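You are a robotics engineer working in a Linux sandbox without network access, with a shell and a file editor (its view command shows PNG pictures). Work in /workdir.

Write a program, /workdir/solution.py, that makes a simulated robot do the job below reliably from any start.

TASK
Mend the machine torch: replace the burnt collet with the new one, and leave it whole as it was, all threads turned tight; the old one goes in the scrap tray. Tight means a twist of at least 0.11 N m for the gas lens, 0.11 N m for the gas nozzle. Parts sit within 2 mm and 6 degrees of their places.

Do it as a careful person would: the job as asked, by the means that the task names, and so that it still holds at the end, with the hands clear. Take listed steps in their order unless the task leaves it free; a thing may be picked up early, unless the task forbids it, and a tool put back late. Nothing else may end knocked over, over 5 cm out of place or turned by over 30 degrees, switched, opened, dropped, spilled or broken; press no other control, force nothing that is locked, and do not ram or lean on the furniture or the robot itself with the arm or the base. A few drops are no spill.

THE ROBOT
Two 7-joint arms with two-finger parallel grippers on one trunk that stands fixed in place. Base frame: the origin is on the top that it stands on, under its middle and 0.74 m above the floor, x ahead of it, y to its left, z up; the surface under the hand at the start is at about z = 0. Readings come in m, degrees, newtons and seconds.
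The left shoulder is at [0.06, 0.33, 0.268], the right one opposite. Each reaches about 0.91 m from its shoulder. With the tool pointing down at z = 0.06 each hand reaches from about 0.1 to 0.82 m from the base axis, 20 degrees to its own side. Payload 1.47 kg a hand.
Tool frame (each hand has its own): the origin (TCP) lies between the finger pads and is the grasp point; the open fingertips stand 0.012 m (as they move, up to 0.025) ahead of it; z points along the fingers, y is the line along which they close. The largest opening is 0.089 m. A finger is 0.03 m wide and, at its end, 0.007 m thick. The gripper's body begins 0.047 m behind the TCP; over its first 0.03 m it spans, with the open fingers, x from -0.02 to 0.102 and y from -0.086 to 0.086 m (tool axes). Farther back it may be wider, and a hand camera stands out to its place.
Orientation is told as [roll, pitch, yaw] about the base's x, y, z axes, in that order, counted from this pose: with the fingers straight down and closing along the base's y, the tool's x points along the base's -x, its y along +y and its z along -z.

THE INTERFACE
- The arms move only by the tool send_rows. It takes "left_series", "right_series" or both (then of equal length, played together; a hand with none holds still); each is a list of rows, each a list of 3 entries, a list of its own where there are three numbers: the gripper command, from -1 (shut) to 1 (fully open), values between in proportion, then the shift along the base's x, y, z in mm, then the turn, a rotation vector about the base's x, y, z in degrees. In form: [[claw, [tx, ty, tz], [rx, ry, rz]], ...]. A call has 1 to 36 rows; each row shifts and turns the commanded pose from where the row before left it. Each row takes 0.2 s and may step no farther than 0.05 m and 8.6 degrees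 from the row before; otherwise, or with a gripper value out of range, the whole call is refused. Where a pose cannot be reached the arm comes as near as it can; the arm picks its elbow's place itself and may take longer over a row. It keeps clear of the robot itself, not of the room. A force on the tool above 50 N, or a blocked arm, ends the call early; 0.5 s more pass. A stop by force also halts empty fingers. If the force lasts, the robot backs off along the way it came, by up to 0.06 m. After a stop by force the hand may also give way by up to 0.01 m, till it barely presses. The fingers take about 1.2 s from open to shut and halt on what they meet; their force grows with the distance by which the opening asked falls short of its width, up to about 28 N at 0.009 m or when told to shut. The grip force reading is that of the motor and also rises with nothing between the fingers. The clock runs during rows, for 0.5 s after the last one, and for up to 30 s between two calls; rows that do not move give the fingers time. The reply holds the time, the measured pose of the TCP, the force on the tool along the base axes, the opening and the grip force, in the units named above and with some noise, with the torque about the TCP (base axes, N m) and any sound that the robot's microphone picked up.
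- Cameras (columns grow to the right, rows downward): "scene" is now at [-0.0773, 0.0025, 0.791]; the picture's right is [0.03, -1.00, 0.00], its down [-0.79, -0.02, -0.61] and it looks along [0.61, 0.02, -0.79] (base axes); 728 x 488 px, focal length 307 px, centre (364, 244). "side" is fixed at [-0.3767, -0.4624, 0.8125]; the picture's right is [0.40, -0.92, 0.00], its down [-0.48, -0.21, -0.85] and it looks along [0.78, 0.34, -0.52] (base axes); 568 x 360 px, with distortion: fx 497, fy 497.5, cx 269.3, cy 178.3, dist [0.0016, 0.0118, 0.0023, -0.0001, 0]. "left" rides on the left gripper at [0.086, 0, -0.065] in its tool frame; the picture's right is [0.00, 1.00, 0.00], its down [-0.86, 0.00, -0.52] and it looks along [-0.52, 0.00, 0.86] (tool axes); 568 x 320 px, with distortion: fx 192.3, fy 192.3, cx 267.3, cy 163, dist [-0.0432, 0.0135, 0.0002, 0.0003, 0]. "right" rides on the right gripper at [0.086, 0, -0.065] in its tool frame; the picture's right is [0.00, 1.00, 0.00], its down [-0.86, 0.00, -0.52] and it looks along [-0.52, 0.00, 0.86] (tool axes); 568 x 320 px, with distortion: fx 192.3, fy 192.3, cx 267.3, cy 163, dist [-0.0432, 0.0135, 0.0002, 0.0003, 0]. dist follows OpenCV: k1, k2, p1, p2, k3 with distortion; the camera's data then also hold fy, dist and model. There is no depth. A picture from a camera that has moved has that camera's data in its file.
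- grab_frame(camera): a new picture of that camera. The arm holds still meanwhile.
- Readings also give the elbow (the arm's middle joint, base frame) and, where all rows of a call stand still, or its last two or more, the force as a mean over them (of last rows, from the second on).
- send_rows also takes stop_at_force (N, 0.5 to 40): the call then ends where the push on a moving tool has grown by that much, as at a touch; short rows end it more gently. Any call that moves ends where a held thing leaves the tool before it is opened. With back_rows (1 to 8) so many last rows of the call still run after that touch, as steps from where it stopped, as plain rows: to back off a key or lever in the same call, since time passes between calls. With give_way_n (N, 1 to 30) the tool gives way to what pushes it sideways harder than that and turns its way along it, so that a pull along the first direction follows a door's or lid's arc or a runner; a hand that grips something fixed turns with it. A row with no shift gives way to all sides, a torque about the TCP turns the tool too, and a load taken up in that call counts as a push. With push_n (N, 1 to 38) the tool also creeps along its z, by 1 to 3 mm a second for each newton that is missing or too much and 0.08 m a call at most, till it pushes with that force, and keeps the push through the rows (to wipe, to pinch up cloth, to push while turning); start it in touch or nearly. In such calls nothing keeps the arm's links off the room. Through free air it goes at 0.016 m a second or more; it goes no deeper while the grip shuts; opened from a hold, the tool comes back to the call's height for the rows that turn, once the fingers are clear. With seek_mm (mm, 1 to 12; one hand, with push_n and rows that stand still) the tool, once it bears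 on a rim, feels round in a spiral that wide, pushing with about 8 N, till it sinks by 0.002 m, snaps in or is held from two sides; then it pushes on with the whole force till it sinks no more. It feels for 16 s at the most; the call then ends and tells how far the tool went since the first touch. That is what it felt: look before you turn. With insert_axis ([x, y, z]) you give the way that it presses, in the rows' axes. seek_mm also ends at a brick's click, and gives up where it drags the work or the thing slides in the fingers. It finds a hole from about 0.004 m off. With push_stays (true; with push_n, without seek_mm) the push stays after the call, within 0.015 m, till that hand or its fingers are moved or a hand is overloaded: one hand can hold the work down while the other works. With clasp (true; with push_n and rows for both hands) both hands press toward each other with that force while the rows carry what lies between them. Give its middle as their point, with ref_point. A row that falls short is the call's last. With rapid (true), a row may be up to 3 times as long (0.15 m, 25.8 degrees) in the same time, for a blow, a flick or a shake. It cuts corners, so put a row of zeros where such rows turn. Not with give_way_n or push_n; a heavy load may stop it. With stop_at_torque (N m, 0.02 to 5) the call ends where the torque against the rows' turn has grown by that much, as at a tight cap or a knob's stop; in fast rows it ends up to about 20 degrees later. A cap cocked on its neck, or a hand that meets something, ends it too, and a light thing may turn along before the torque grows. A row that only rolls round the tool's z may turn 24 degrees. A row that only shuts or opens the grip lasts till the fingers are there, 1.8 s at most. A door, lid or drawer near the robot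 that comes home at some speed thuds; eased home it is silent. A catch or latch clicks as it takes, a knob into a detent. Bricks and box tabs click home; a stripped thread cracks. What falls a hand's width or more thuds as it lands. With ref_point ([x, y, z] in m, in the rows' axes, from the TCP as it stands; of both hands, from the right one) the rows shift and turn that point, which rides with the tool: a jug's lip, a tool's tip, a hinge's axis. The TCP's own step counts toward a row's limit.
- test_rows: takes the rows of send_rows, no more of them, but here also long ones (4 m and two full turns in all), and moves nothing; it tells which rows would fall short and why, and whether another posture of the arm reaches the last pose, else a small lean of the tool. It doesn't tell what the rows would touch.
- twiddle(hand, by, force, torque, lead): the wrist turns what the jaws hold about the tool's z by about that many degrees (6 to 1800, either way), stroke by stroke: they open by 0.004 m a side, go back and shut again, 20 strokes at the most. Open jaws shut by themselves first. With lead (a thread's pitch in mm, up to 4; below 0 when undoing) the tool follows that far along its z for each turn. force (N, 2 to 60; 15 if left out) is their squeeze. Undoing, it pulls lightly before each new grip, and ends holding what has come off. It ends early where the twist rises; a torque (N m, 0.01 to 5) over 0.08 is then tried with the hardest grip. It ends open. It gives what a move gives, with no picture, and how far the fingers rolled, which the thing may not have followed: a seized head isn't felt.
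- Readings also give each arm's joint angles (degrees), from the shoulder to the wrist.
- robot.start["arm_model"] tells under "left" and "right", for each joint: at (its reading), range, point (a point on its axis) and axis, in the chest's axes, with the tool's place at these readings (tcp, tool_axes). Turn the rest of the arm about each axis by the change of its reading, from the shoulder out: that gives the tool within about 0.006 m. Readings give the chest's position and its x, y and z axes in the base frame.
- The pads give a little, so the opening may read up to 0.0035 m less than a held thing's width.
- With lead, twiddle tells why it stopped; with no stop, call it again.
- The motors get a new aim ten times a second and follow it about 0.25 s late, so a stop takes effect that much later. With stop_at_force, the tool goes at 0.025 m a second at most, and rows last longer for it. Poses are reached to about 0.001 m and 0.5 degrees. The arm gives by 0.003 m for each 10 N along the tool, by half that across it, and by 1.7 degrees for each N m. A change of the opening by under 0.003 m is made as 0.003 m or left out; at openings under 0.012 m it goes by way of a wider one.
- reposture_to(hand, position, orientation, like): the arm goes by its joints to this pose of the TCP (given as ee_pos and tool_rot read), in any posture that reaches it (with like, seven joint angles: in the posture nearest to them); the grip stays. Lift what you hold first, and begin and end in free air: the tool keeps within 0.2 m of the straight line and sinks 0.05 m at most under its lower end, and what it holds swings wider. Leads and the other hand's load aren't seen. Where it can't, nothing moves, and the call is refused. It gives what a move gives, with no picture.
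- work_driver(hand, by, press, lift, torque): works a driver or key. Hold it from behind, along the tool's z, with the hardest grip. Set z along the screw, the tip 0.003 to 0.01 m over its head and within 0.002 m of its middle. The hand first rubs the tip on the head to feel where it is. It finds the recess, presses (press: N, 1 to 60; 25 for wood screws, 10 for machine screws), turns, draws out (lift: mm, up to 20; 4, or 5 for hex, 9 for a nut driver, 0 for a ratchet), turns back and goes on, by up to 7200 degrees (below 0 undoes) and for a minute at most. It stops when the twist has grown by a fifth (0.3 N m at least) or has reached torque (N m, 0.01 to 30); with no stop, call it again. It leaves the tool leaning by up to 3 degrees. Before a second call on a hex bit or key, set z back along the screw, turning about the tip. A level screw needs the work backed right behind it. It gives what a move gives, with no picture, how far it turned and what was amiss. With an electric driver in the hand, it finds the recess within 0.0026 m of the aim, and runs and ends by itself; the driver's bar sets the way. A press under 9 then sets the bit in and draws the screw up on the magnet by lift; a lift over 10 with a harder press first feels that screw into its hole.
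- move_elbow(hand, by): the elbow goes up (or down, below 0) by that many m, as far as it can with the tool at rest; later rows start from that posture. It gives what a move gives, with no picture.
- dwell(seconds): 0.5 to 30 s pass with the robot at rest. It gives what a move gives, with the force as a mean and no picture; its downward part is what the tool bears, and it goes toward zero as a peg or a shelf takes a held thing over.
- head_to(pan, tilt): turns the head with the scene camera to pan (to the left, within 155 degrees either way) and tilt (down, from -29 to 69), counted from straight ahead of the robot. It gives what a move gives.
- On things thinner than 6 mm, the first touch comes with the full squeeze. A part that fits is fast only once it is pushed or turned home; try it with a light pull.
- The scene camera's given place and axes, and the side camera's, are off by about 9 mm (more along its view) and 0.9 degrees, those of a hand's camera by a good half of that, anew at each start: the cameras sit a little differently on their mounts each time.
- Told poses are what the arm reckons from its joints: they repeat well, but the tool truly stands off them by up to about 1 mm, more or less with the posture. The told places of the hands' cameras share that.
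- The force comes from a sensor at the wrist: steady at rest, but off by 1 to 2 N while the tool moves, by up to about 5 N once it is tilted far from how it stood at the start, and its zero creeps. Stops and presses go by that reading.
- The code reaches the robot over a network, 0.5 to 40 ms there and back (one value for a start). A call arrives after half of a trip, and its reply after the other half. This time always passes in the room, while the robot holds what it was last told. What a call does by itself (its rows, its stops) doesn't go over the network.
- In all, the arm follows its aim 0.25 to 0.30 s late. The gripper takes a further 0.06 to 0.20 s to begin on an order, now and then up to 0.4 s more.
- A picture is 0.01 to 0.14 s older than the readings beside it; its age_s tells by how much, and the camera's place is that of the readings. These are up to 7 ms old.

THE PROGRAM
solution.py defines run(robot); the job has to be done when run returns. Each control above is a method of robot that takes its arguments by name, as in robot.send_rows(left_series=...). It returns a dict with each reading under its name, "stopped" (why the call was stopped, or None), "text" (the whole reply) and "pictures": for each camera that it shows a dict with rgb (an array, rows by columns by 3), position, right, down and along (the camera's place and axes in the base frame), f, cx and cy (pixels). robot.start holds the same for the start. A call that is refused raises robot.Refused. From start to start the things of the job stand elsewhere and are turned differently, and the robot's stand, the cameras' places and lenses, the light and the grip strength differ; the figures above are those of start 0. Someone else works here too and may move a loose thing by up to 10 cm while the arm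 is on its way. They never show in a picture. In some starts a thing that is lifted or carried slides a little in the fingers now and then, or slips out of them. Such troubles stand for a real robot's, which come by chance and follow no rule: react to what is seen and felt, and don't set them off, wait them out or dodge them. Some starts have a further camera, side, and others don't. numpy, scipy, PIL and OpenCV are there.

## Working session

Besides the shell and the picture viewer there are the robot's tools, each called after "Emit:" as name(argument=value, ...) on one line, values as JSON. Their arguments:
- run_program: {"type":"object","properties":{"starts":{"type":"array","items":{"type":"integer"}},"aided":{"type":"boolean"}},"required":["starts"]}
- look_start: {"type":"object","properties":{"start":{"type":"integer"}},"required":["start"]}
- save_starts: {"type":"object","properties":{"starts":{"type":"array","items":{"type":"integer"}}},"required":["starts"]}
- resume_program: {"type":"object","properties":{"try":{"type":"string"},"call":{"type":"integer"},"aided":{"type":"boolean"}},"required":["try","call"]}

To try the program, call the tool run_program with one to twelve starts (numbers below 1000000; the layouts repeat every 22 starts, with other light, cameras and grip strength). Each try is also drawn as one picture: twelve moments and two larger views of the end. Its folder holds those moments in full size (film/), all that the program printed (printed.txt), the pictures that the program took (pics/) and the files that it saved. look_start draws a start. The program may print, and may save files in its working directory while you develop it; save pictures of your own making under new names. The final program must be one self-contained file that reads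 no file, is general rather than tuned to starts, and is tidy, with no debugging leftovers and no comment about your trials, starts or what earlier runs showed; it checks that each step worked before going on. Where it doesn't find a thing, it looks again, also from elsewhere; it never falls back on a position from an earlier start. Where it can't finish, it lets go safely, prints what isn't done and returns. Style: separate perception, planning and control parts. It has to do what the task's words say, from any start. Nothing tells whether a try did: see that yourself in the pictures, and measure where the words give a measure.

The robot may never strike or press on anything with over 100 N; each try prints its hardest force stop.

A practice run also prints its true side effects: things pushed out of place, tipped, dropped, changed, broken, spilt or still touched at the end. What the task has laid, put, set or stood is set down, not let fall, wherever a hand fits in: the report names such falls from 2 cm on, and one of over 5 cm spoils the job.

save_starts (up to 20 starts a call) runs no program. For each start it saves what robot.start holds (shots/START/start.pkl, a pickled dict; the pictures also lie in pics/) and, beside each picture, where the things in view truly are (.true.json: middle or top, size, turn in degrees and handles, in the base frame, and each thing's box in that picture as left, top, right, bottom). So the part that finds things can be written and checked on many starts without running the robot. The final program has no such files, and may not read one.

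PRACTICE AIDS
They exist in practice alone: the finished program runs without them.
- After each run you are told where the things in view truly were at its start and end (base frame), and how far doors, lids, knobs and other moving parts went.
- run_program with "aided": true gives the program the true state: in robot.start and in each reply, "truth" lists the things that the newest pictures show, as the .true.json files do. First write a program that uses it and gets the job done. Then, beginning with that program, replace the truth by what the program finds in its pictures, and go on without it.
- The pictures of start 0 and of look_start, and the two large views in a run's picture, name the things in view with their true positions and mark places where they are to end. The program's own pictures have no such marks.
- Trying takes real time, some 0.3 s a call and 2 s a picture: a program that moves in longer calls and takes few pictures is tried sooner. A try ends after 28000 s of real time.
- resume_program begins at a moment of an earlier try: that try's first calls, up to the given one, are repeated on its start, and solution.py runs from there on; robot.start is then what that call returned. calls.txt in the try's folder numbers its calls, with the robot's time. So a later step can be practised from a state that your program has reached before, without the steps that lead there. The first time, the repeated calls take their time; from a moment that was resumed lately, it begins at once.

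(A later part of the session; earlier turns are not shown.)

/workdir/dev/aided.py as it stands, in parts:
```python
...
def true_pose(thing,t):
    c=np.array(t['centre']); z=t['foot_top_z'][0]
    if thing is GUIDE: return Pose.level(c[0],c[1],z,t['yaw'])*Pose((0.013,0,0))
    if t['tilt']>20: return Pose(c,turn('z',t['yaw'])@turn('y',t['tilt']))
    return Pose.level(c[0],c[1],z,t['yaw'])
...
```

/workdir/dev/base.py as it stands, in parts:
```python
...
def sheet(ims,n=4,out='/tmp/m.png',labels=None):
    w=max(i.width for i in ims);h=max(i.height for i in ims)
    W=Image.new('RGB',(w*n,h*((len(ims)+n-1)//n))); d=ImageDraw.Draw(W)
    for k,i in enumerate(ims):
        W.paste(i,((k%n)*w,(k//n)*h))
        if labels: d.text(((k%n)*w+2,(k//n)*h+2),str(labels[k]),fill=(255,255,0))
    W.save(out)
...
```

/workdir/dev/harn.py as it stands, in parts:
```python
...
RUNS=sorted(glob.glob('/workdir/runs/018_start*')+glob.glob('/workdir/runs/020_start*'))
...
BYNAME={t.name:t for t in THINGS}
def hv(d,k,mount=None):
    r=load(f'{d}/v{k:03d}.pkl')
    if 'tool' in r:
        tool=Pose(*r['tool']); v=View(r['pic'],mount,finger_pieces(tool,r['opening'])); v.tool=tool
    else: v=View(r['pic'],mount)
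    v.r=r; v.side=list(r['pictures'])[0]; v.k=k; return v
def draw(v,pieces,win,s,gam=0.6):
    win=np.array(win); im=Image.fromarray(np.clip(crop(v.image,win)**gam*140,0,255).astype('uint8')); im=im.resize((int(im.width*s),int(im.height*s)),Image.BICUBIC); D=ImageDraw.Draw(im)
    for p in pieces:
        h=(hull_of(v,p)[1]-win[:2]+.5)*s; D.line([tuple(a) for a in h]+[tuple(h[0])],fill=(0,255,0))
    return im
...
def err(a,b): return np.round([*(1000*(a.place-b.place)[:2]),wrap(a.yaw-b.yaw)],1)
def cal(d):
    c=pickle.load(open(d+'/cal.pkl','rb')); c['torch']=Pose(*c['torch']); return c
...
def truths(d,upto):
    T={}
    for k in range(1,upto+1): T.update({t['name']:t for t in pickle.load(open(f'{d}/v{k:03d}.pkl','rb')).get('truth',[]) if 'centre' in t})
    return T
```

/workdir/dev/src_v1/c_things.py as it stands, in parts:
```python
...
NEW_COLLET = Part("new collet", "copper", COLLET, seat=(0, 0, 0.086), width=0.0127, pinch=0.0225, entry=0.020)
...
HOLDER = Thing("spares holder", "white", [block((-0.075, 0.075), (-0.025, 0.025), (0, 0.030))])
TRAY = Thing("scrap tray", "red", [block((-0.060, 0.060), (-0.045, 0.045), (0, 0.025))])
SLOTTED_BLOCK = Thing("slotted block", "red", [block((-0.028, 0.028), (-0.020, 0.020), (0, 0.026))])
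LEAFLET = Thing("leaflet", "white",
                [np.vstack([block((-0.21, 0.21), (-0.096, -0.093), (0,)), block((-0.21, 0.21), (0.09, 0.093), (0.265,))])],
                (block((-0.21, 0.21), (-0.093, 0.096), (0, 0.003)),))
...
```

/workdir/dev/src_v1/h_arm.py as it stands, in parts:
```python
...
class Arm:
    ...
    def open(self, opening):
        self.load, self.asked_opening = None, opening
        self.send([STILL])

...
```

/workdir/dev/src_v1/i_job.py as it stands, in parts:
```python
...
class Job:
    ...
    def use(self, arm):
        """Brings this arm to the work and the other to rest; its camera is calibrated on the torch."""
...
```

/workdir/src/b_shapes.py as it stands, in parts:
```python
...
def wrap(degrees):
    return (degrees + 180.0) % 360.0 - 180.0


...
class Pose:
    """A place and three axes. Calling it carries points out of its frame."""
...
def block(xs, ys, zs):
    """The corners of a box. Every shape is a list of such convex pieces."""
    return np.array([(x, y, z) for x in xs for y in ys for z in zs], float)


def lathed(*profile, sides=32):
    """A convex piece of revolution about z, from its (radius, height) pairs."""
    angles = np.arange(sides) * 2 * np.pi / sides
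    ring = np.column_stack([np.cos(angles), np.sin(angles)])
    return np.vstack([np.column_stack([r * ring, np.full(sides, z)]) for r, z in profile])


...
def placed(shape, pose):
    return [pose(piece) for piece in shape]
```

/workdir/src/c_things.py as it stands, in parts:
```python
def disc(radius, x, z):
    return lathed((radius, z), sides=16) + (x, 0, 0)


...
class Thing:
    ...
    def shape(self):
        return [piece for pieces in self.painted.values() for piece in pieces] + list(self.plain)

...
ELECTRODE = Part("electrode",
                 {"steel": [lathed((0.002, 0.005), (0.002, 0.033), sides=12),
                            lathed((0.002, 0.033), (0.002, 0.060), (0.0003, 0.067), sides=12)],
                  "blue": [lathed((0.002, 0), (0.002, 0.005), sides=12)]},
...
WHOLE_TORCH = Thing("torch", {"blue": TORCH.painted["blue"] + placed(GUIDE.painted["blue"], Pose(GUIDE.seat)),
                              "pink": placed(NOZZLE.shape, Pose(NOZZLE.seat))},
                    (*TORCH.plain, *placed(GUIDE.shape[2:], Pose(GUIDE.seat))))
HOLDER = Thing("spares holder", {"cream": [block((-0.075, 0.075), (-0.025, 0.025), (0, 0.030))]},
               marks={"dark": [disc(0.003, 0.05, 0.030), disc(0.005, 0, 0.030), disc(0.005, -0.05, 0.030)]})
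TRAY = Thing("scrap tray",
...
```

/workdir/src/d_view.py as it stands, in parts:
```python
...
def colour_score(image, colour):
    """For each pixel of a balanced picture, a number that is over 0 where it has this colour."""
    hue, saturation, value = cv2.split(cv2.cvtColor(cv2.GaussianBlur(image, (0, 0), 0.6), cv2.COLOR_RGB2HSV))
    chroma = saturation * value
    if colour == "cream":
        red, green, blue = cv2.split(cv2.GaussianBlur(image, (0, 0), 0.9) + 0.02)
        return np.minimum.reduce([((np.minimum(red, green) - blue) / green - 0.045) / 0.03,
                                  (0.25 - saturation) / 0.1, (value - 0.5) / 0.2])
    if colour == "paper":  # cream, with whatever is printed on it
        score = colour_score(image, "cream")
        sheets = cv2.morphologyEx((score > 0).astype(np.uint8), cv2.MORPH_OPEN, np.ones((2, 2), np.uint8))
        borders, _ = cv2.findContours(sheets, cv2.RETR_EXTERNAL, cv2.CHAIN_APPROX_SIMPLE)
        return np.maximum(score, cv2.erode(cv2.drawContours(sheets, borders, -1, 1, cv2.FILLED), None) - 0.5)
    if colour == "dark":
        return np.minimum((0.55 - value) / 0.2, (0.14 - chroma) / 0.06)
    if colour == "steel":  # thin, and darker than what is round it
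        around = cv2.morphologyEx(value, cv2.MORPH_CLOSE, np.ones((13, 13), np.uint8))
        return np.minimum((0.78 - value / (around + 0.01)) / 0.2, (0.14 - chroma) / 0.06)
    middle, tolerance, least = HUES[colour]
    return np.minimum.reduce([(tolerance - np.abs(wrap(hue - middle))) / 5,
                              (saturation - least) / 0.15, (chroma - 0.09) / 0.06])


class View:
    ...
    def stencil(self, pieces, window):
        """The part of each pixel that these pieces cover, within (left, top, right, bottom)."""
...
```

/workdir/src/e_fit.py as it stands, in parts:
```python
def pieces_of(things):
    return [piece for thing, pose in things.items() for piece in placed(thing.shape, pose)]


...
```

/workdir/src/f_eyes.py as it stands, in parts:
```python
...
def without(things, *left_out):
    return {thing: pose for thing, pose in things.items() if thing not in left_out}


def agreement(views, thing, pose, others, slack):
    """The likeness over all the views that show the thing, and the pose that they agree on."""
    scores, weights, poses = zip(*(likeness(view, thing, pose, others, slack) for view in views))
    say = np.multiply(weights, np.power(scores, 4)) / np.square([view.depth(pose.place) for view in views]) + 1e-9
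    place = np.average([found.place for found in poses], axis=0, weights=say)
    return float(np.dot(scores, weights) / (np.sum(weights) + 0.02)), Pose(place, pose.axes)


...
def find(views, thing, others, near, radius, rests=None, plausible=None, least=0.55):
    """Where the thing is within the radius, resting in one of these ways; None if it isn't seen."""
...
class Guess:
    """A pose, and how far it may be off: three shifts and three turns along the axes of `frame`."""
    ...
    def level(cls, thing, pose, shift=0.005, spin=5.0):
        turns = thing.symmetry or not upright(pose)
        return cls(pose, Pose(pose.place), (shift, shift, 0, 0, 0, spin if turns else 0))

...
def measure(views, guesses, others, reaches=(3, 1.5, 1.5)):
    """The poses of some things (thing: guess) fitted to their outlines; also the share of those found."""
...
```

View /tmp/m.png

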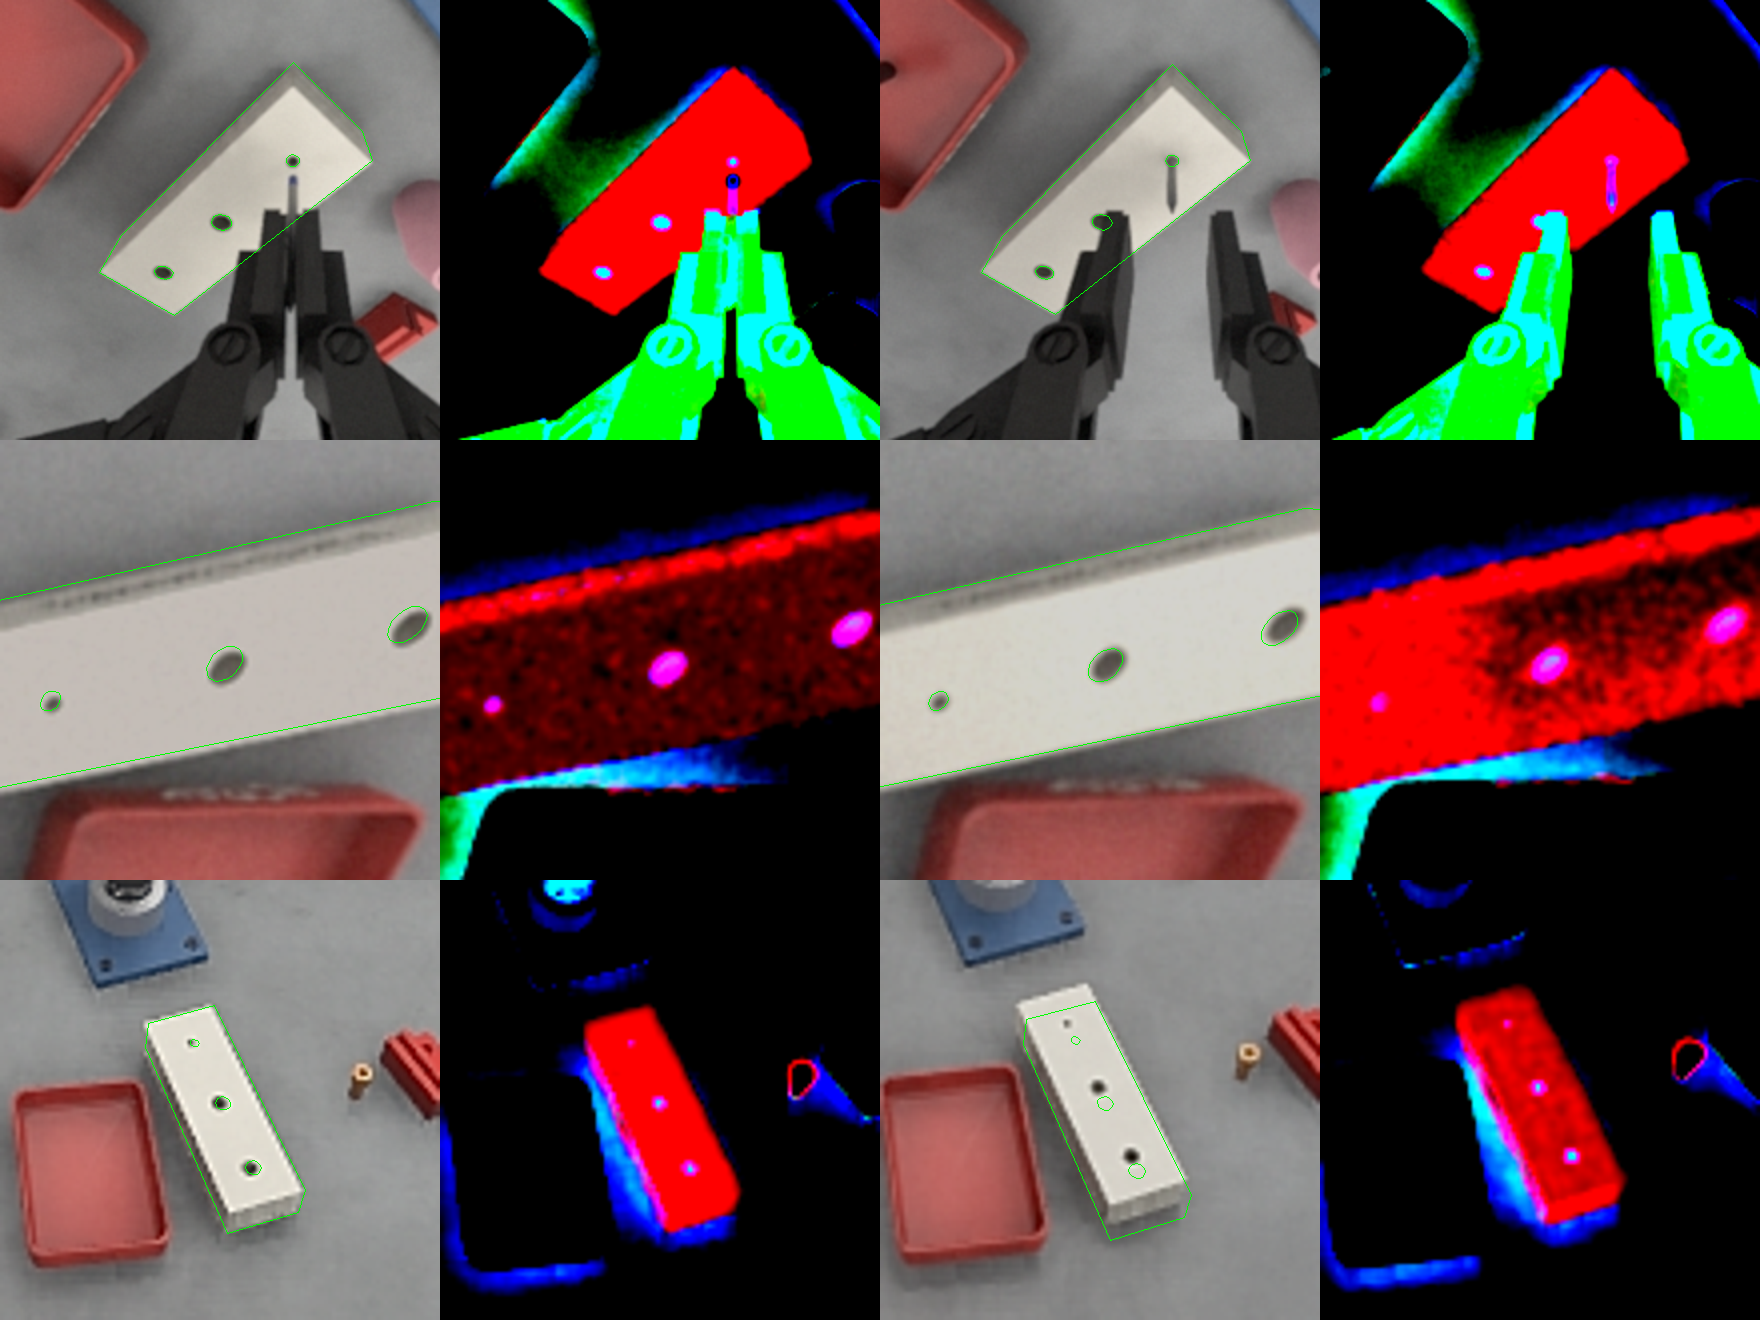

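```bash
cd /workdir; cat > /tmp/t4.py <<'E'
exec(open('/workdir/dev/harn.py').read())
import matplotlib; matplotlib.use('Agg'); import matplotlib.pyplot as plt
H=[];B=[];L=[]
for d in RUNS:
    c=cal(d); T=truths(d,7); po=true_pose(HOLDER,T['spares holder']); lp=true_pose(LEAFLET,T['leaflet'])
    W={th:true_pose(th,T[th.name]) for th in (HOLDER,TRAY,SLOTTED_BLOCK,LEAFLET,NEW_COLLET)}; W[WHOLE_TORCH]=c['torch']
    for k in (2,3,4,5,6,7,25,38):
        try: v=hv(d,k,c['mount'] if k>2 else c['smount'])
        except Exception: continue
        if k>2 and v.side!=c['side']: continue
        full=(0,0,*v.image.shape[1::-1]); r,g,b=cv2.split(cv2.GaussianBlur(v.image,(0,0),0.9)+0.02); y=(np.minimum(r,g)-b)/g; val=v.image.max(2)
        own=cv2.dilate(v.stencil(v.own+pieces_of(without(W,HOLDER,LEAFLET)),full),np.ones((9,9)))
        top=cv2.erode(v.stencil([po(block((-.075,.075),(-.025,.025),(.03,)))],full),np.ones((7,7)))*(1-own)>0.9
        if top.sum()>30: H.append((np.median(val[top]),np.median(y[top]),k==2))
        ben=v.stencil([c['torch'](block((-.3,.15),(-.2,.2),(0,)))],full)*(1-own)*(1-cv2.dilate(v.stencil(pieces_of(W),full),np.ones((11,11))))>0.9
        i=np.random.permutation(ben.sum())[:60]; B+=list(zip(val[ben][i],y[ben][i]))
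H=np.array(H);B=np.array(B)
plt.figure(figsize=(9,7)); plt.plot(*B.T,'.',ms=1,c='gray'); plt.scatter(H[:,0],H[:,1],c=H[:,2],s=14,cmap='bwr'); plt.xlim(0,3); plt.ylim(-.1,.2); plt.grid(); plt.savefig('/tmp/m.png')
E
python3 /tmp/t4.py
```

```text
Traceback (most recent call last):
  File "/tmp/t4.py", line 2, in <module>
    import matplotlib; matplotlib.use('Agg'); import matplotlib.pyplot as plt
    ^^^^^^^^^^^^^^^^^
ModuleNotFoundError: No module named 'matplotlib'
```

View /tmp/m.png

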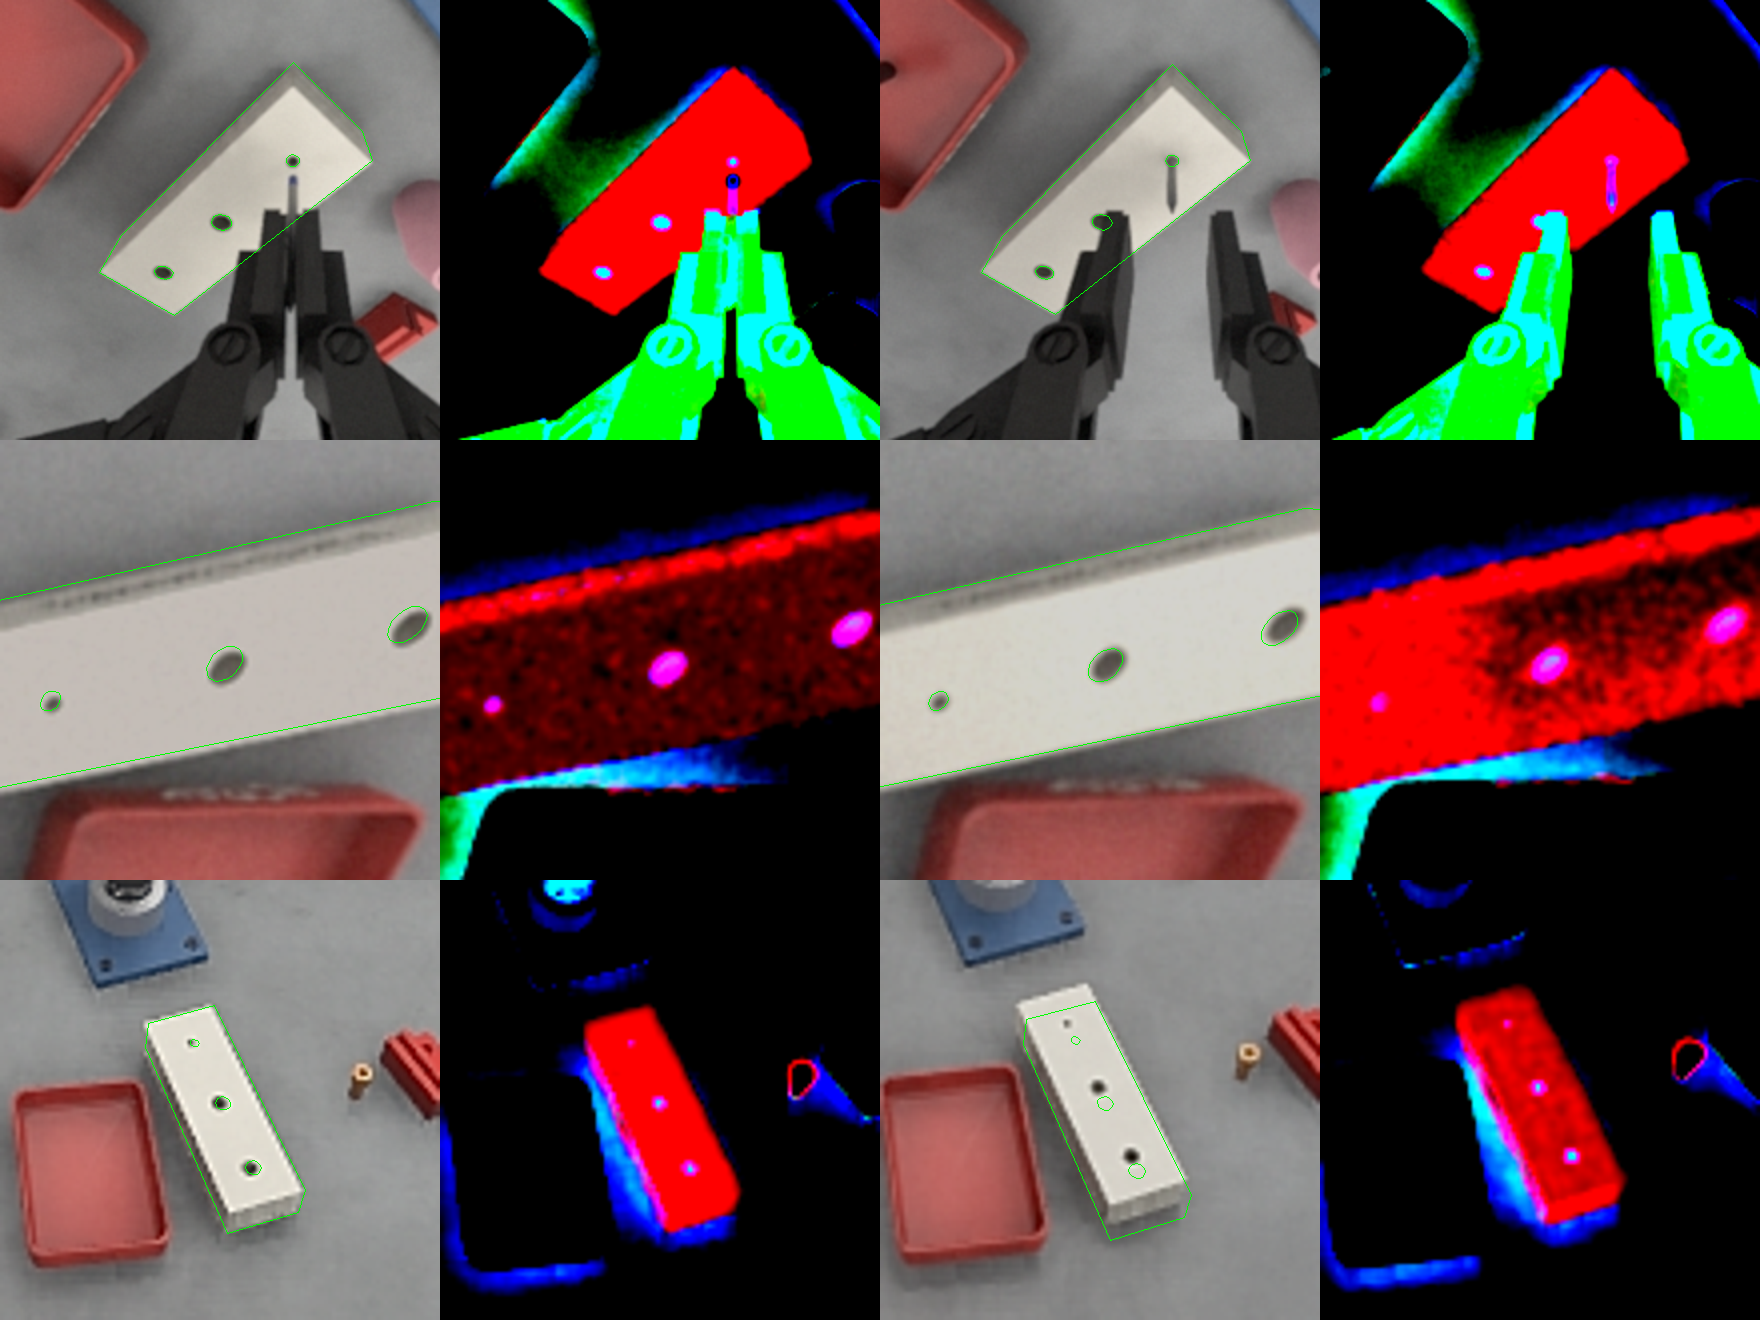

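```bash
cd /workdir; sed -i '/matplotlib/d;/^plt/d' /tmp/t4.py; cat >> /tmp/t4.py <<'E'
im=np.full((600,750,3),255,'uint8'); P=lambda a,b:(int(a*250),int(600-(b+.1)*2000))
for a in np.arange(0,3,.5): cv2.line(im,P(a,-.1),P(a,.2),(220,220,220)); cv2.putText(im,str(a),P(a,-.095),0,.4,(0,0,0))
for b in np.arange(-.1,.2,.05): cv2.line(im,P(0,b),P(3,b),(220,220,220)); cv2.putText(im,'%.2f'%b,P(0,b),0,.4,(0,0,0))
for a,b in B: cv2.circle(im,P(a,b),0,(90,90,90),-1)
for a,b,s in H: cv2.circle(im,P(a,b),3,(0,0,255) if s else (255,0,0),-1)
cv2.imwrite('/tmp/m.png',im)
E
python3 /tmp/t4.py
```

```text
(no output)
```

View /tmp/m.png

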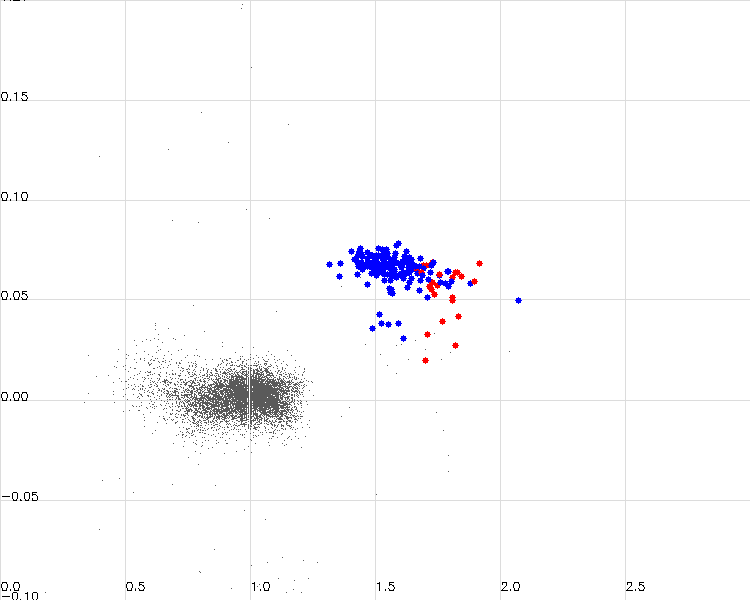

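```bash
cd /workdir; python3 - <<'E'
s=open('src/d_view.py').read()
s=s.replace('''        return np.minimum.reduce([((np.minimum(red, green) - blue) / green - 0.045) / 0.03,
                                  (0.25 - saturation) / 0.1, (value - 0.5) / 0.2])''','''        tint = (np.minimum(red, green) - blue) / green + 0.07 * np.clip(value - 1.1, 0, 0.6)  # highlights pale
        return np.minimum.reduce([(tint - 0.045) / 0.03, (0.25 - saturation) / 0.1, (value - 0.5) / 0.2])''')
s=s.replace('''    if colour == "steel":  # thin, and darker than what is round it''','''    if colour == "dim":  # narrow, and darker than what is round it''')
open('src/d_view.py','w').write(s)
s=open('src/c_things.py').read()
s=s.replace('{"steel": [lathed((0.002, 0.005), (0.002, 0.033), sides=12),\n                            lathed','{"dim": [lathed((0.002, 0.005), (0.002, 0.033), sides=12),\n                          lathed')
s=s.replace('''marks={"dark": [disc(0.003, 0.05, 0.030), disc(0.005, 0, 0.030), disc(0.005, -0.05, 0.030)]})''','''marks={"dim": [disc(0.003, 0.05, 0.030), disc(0.005, 0, 0.030), disc(0.005, -0.05, 0.030)]},
               symmetry=180)''')
open('src/c_things.py','w').write(s)
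E
cat > /tmp/t2.py <<'E'
exec(open('/workdir/dev/harn.py').read())
for d in RUNS[int(sys.argv[1])::2]:
    T=truths(d,7); c=cal(d); v=hv(d,2,c['smount']); views=[hv(d,k,c['mount']) for k in range(3,8)]
    W={WHOLE_TORCH:c['torch'],LEAFLET:Pose(*c['W']['leaflet'])}; th=HOLDER; vs=[v]+views; t=time.time()
    f=find(vs,th,W,c['torch'].place,0.6)
    if not f: print(d,'none'); continue
    tp=true_pose(th,T[th.name]); e0=err(f,tp)
    m,sh=measure(vs,{th:Guess.level(th,f,0.01)},W,(5,3,1.5)); p=m[th]
    if abs(wrap(p.yaw-tp.yaw))>90: p=p*Pose.level(0,0,0,180)
    print(d[-3:],e0,err(p,tp),round(sh,2),[round(agreement(vs,th,q,W,0.004)[0],3) for q in (p,p*Pose.level(0,0,0,180))],round(time.time()-t,1))
    c['W'][th.name]=(p.place,p.axes); c['torch']=(c['torch'].place,c['torch'].axes); pickle.dump(c,open(d+'/cal.pkl','wb'))
E
export OMP_NUM_THREADS=1 OPENBLAS_NUM_THREADS=1; python3 /tmp/t2.py 0 > /tmp/o0 2>&1 & python3 /tmp/t2.py 1 > /tmp/o1 2>&1; wait; cat /tmp/o0 /tmp/o1
cat > /tmp/t3.py <<'E'
exec(open('/workdir/dev/harn.py').read())
ims=[];lab=[]
d='/workdir/runs/020_start304'; c=cal(d)
for k in (9,10,15,20,24,25,29,30,34,35,39,40,45,52,59,42,37,32):
    v=hv(d,k,c['mount']); r=v.r; w=(267-45,85,267+45,205)
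    pcs=placed(BYNAME[r['load']].shape,v.tool*Pose(*r['grip'])) if r['load'] else []
    ims.append(draw(v,pcs if k%2 else [],w,3.2,0.7)); lab.append(f"{k} {r['load']}")
sheet(ims,6,labels=lab)
E
python3 /tmp/t3.py
```

```text
223 [4.1 2.6 0. ] [ 0.4  2.4 -0.5] 0.85 [0.85, 0.818] 0.8
226 [ 3.5 -0.9  0. ] [-0.4 -0.8  0. ] 0.81 [0.85, 0.82] 1.0
231 [ 5.4 -0.9  0. ] [ 0.6 -1.5  0.2] 0.82 [0.868, 0.829] 1.2
234 [  -0.5    1.3 -180. ] [-0.7  0.8  0. ] 0.79 [0.9, 0.855] 2.0
236 [5.3 1.7 0. ] [-1.6  2.  -0. ] 0.86 [0.861, 0.825] 0.8
239 [  -0.3    0.9 -180. ] [0.1 0.5 0.1] 0.58 [0.905, 0.857] 1.6
300 [   0.1    1.9 -180. ] [-0.   2.2  0.3] 0.61 [0.901, 0.855] 2.4
302 [ 3.2 -2.4  0. ] [-0.1 -2.1  0.9] 0.84 [0.88, 0.845] 1.0
304 [6.2 0.9 0. ] [-0.   0.9 -0.3] 0.86 [0.866, 0.83] 0.8
306 [ 4.5 -0.   0. ] [ 0.3  0.3 -0.3] 0.79 [0.872, 0.838] 1.0
308 [ 5.  -0.1  0. ] [-0.2  0.5 -0.1] 0.81 [0.881, 0.845] 0.9
310 [  -1.4    0.  -180. ] [-1.6 -0.3  0.5] 0.68 [0.897, 0.851] 1.8
225 [  -1.9    0.6 -180. ] [-2.3  0.6  0.6] 0.61 [0.888, 0.847] 1.9
229 [   1.1   -6.7 -175. ] [-1.6 -3.8  1.3] 0.65 [0.852, 0.82] 1.8
233 [6.7 2.  0. ] [ 1.8  1.7 -0.6] 0.83 [0.858, 0.824] 0.8
235 [   0.9   -6.2 -180. ] [ 1.4 -6.2 -1.5] 0.66 [0.864, 0.822] 1.7
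237 [-1.8  0.7  5. ] [-1.  -0.3  0.8] 0.75 [0.878, 0.847] 1.2
240 [ 4.9 -0.3  0. ] [-0.5 -0.7  0.6] 0.78 [0.864, 0.83] 0.7
301 [   0.7   -0.6 -180. ] [ 0.8 -0.4  0.2] 0.7 [0.881, 0.842] 1.7
303 [-1.1  2.9  5. ] [-2.   0.4  0.1] 0.74 [0.869, 0.833] 1.2
305 [  -2.    -0.5 -180. ] [-1.7 -0.1  0.5] 0.58 [0.895, 0.852] 1.4
307 [10.4  1.7  0. ] [0.3 1.4 0. ] 0.87 [0.853, 0.821] 0.7
309 [ 5.8 -0.4  0. ] [ 0.1  0.  -0.1] 0.8 [0.862, 0.827] 0.8
317 [  -0.5    0.6 -175. ] [-1.2  0.4 -0. ] 0.71 [0.887, 0.85] 1.8
```

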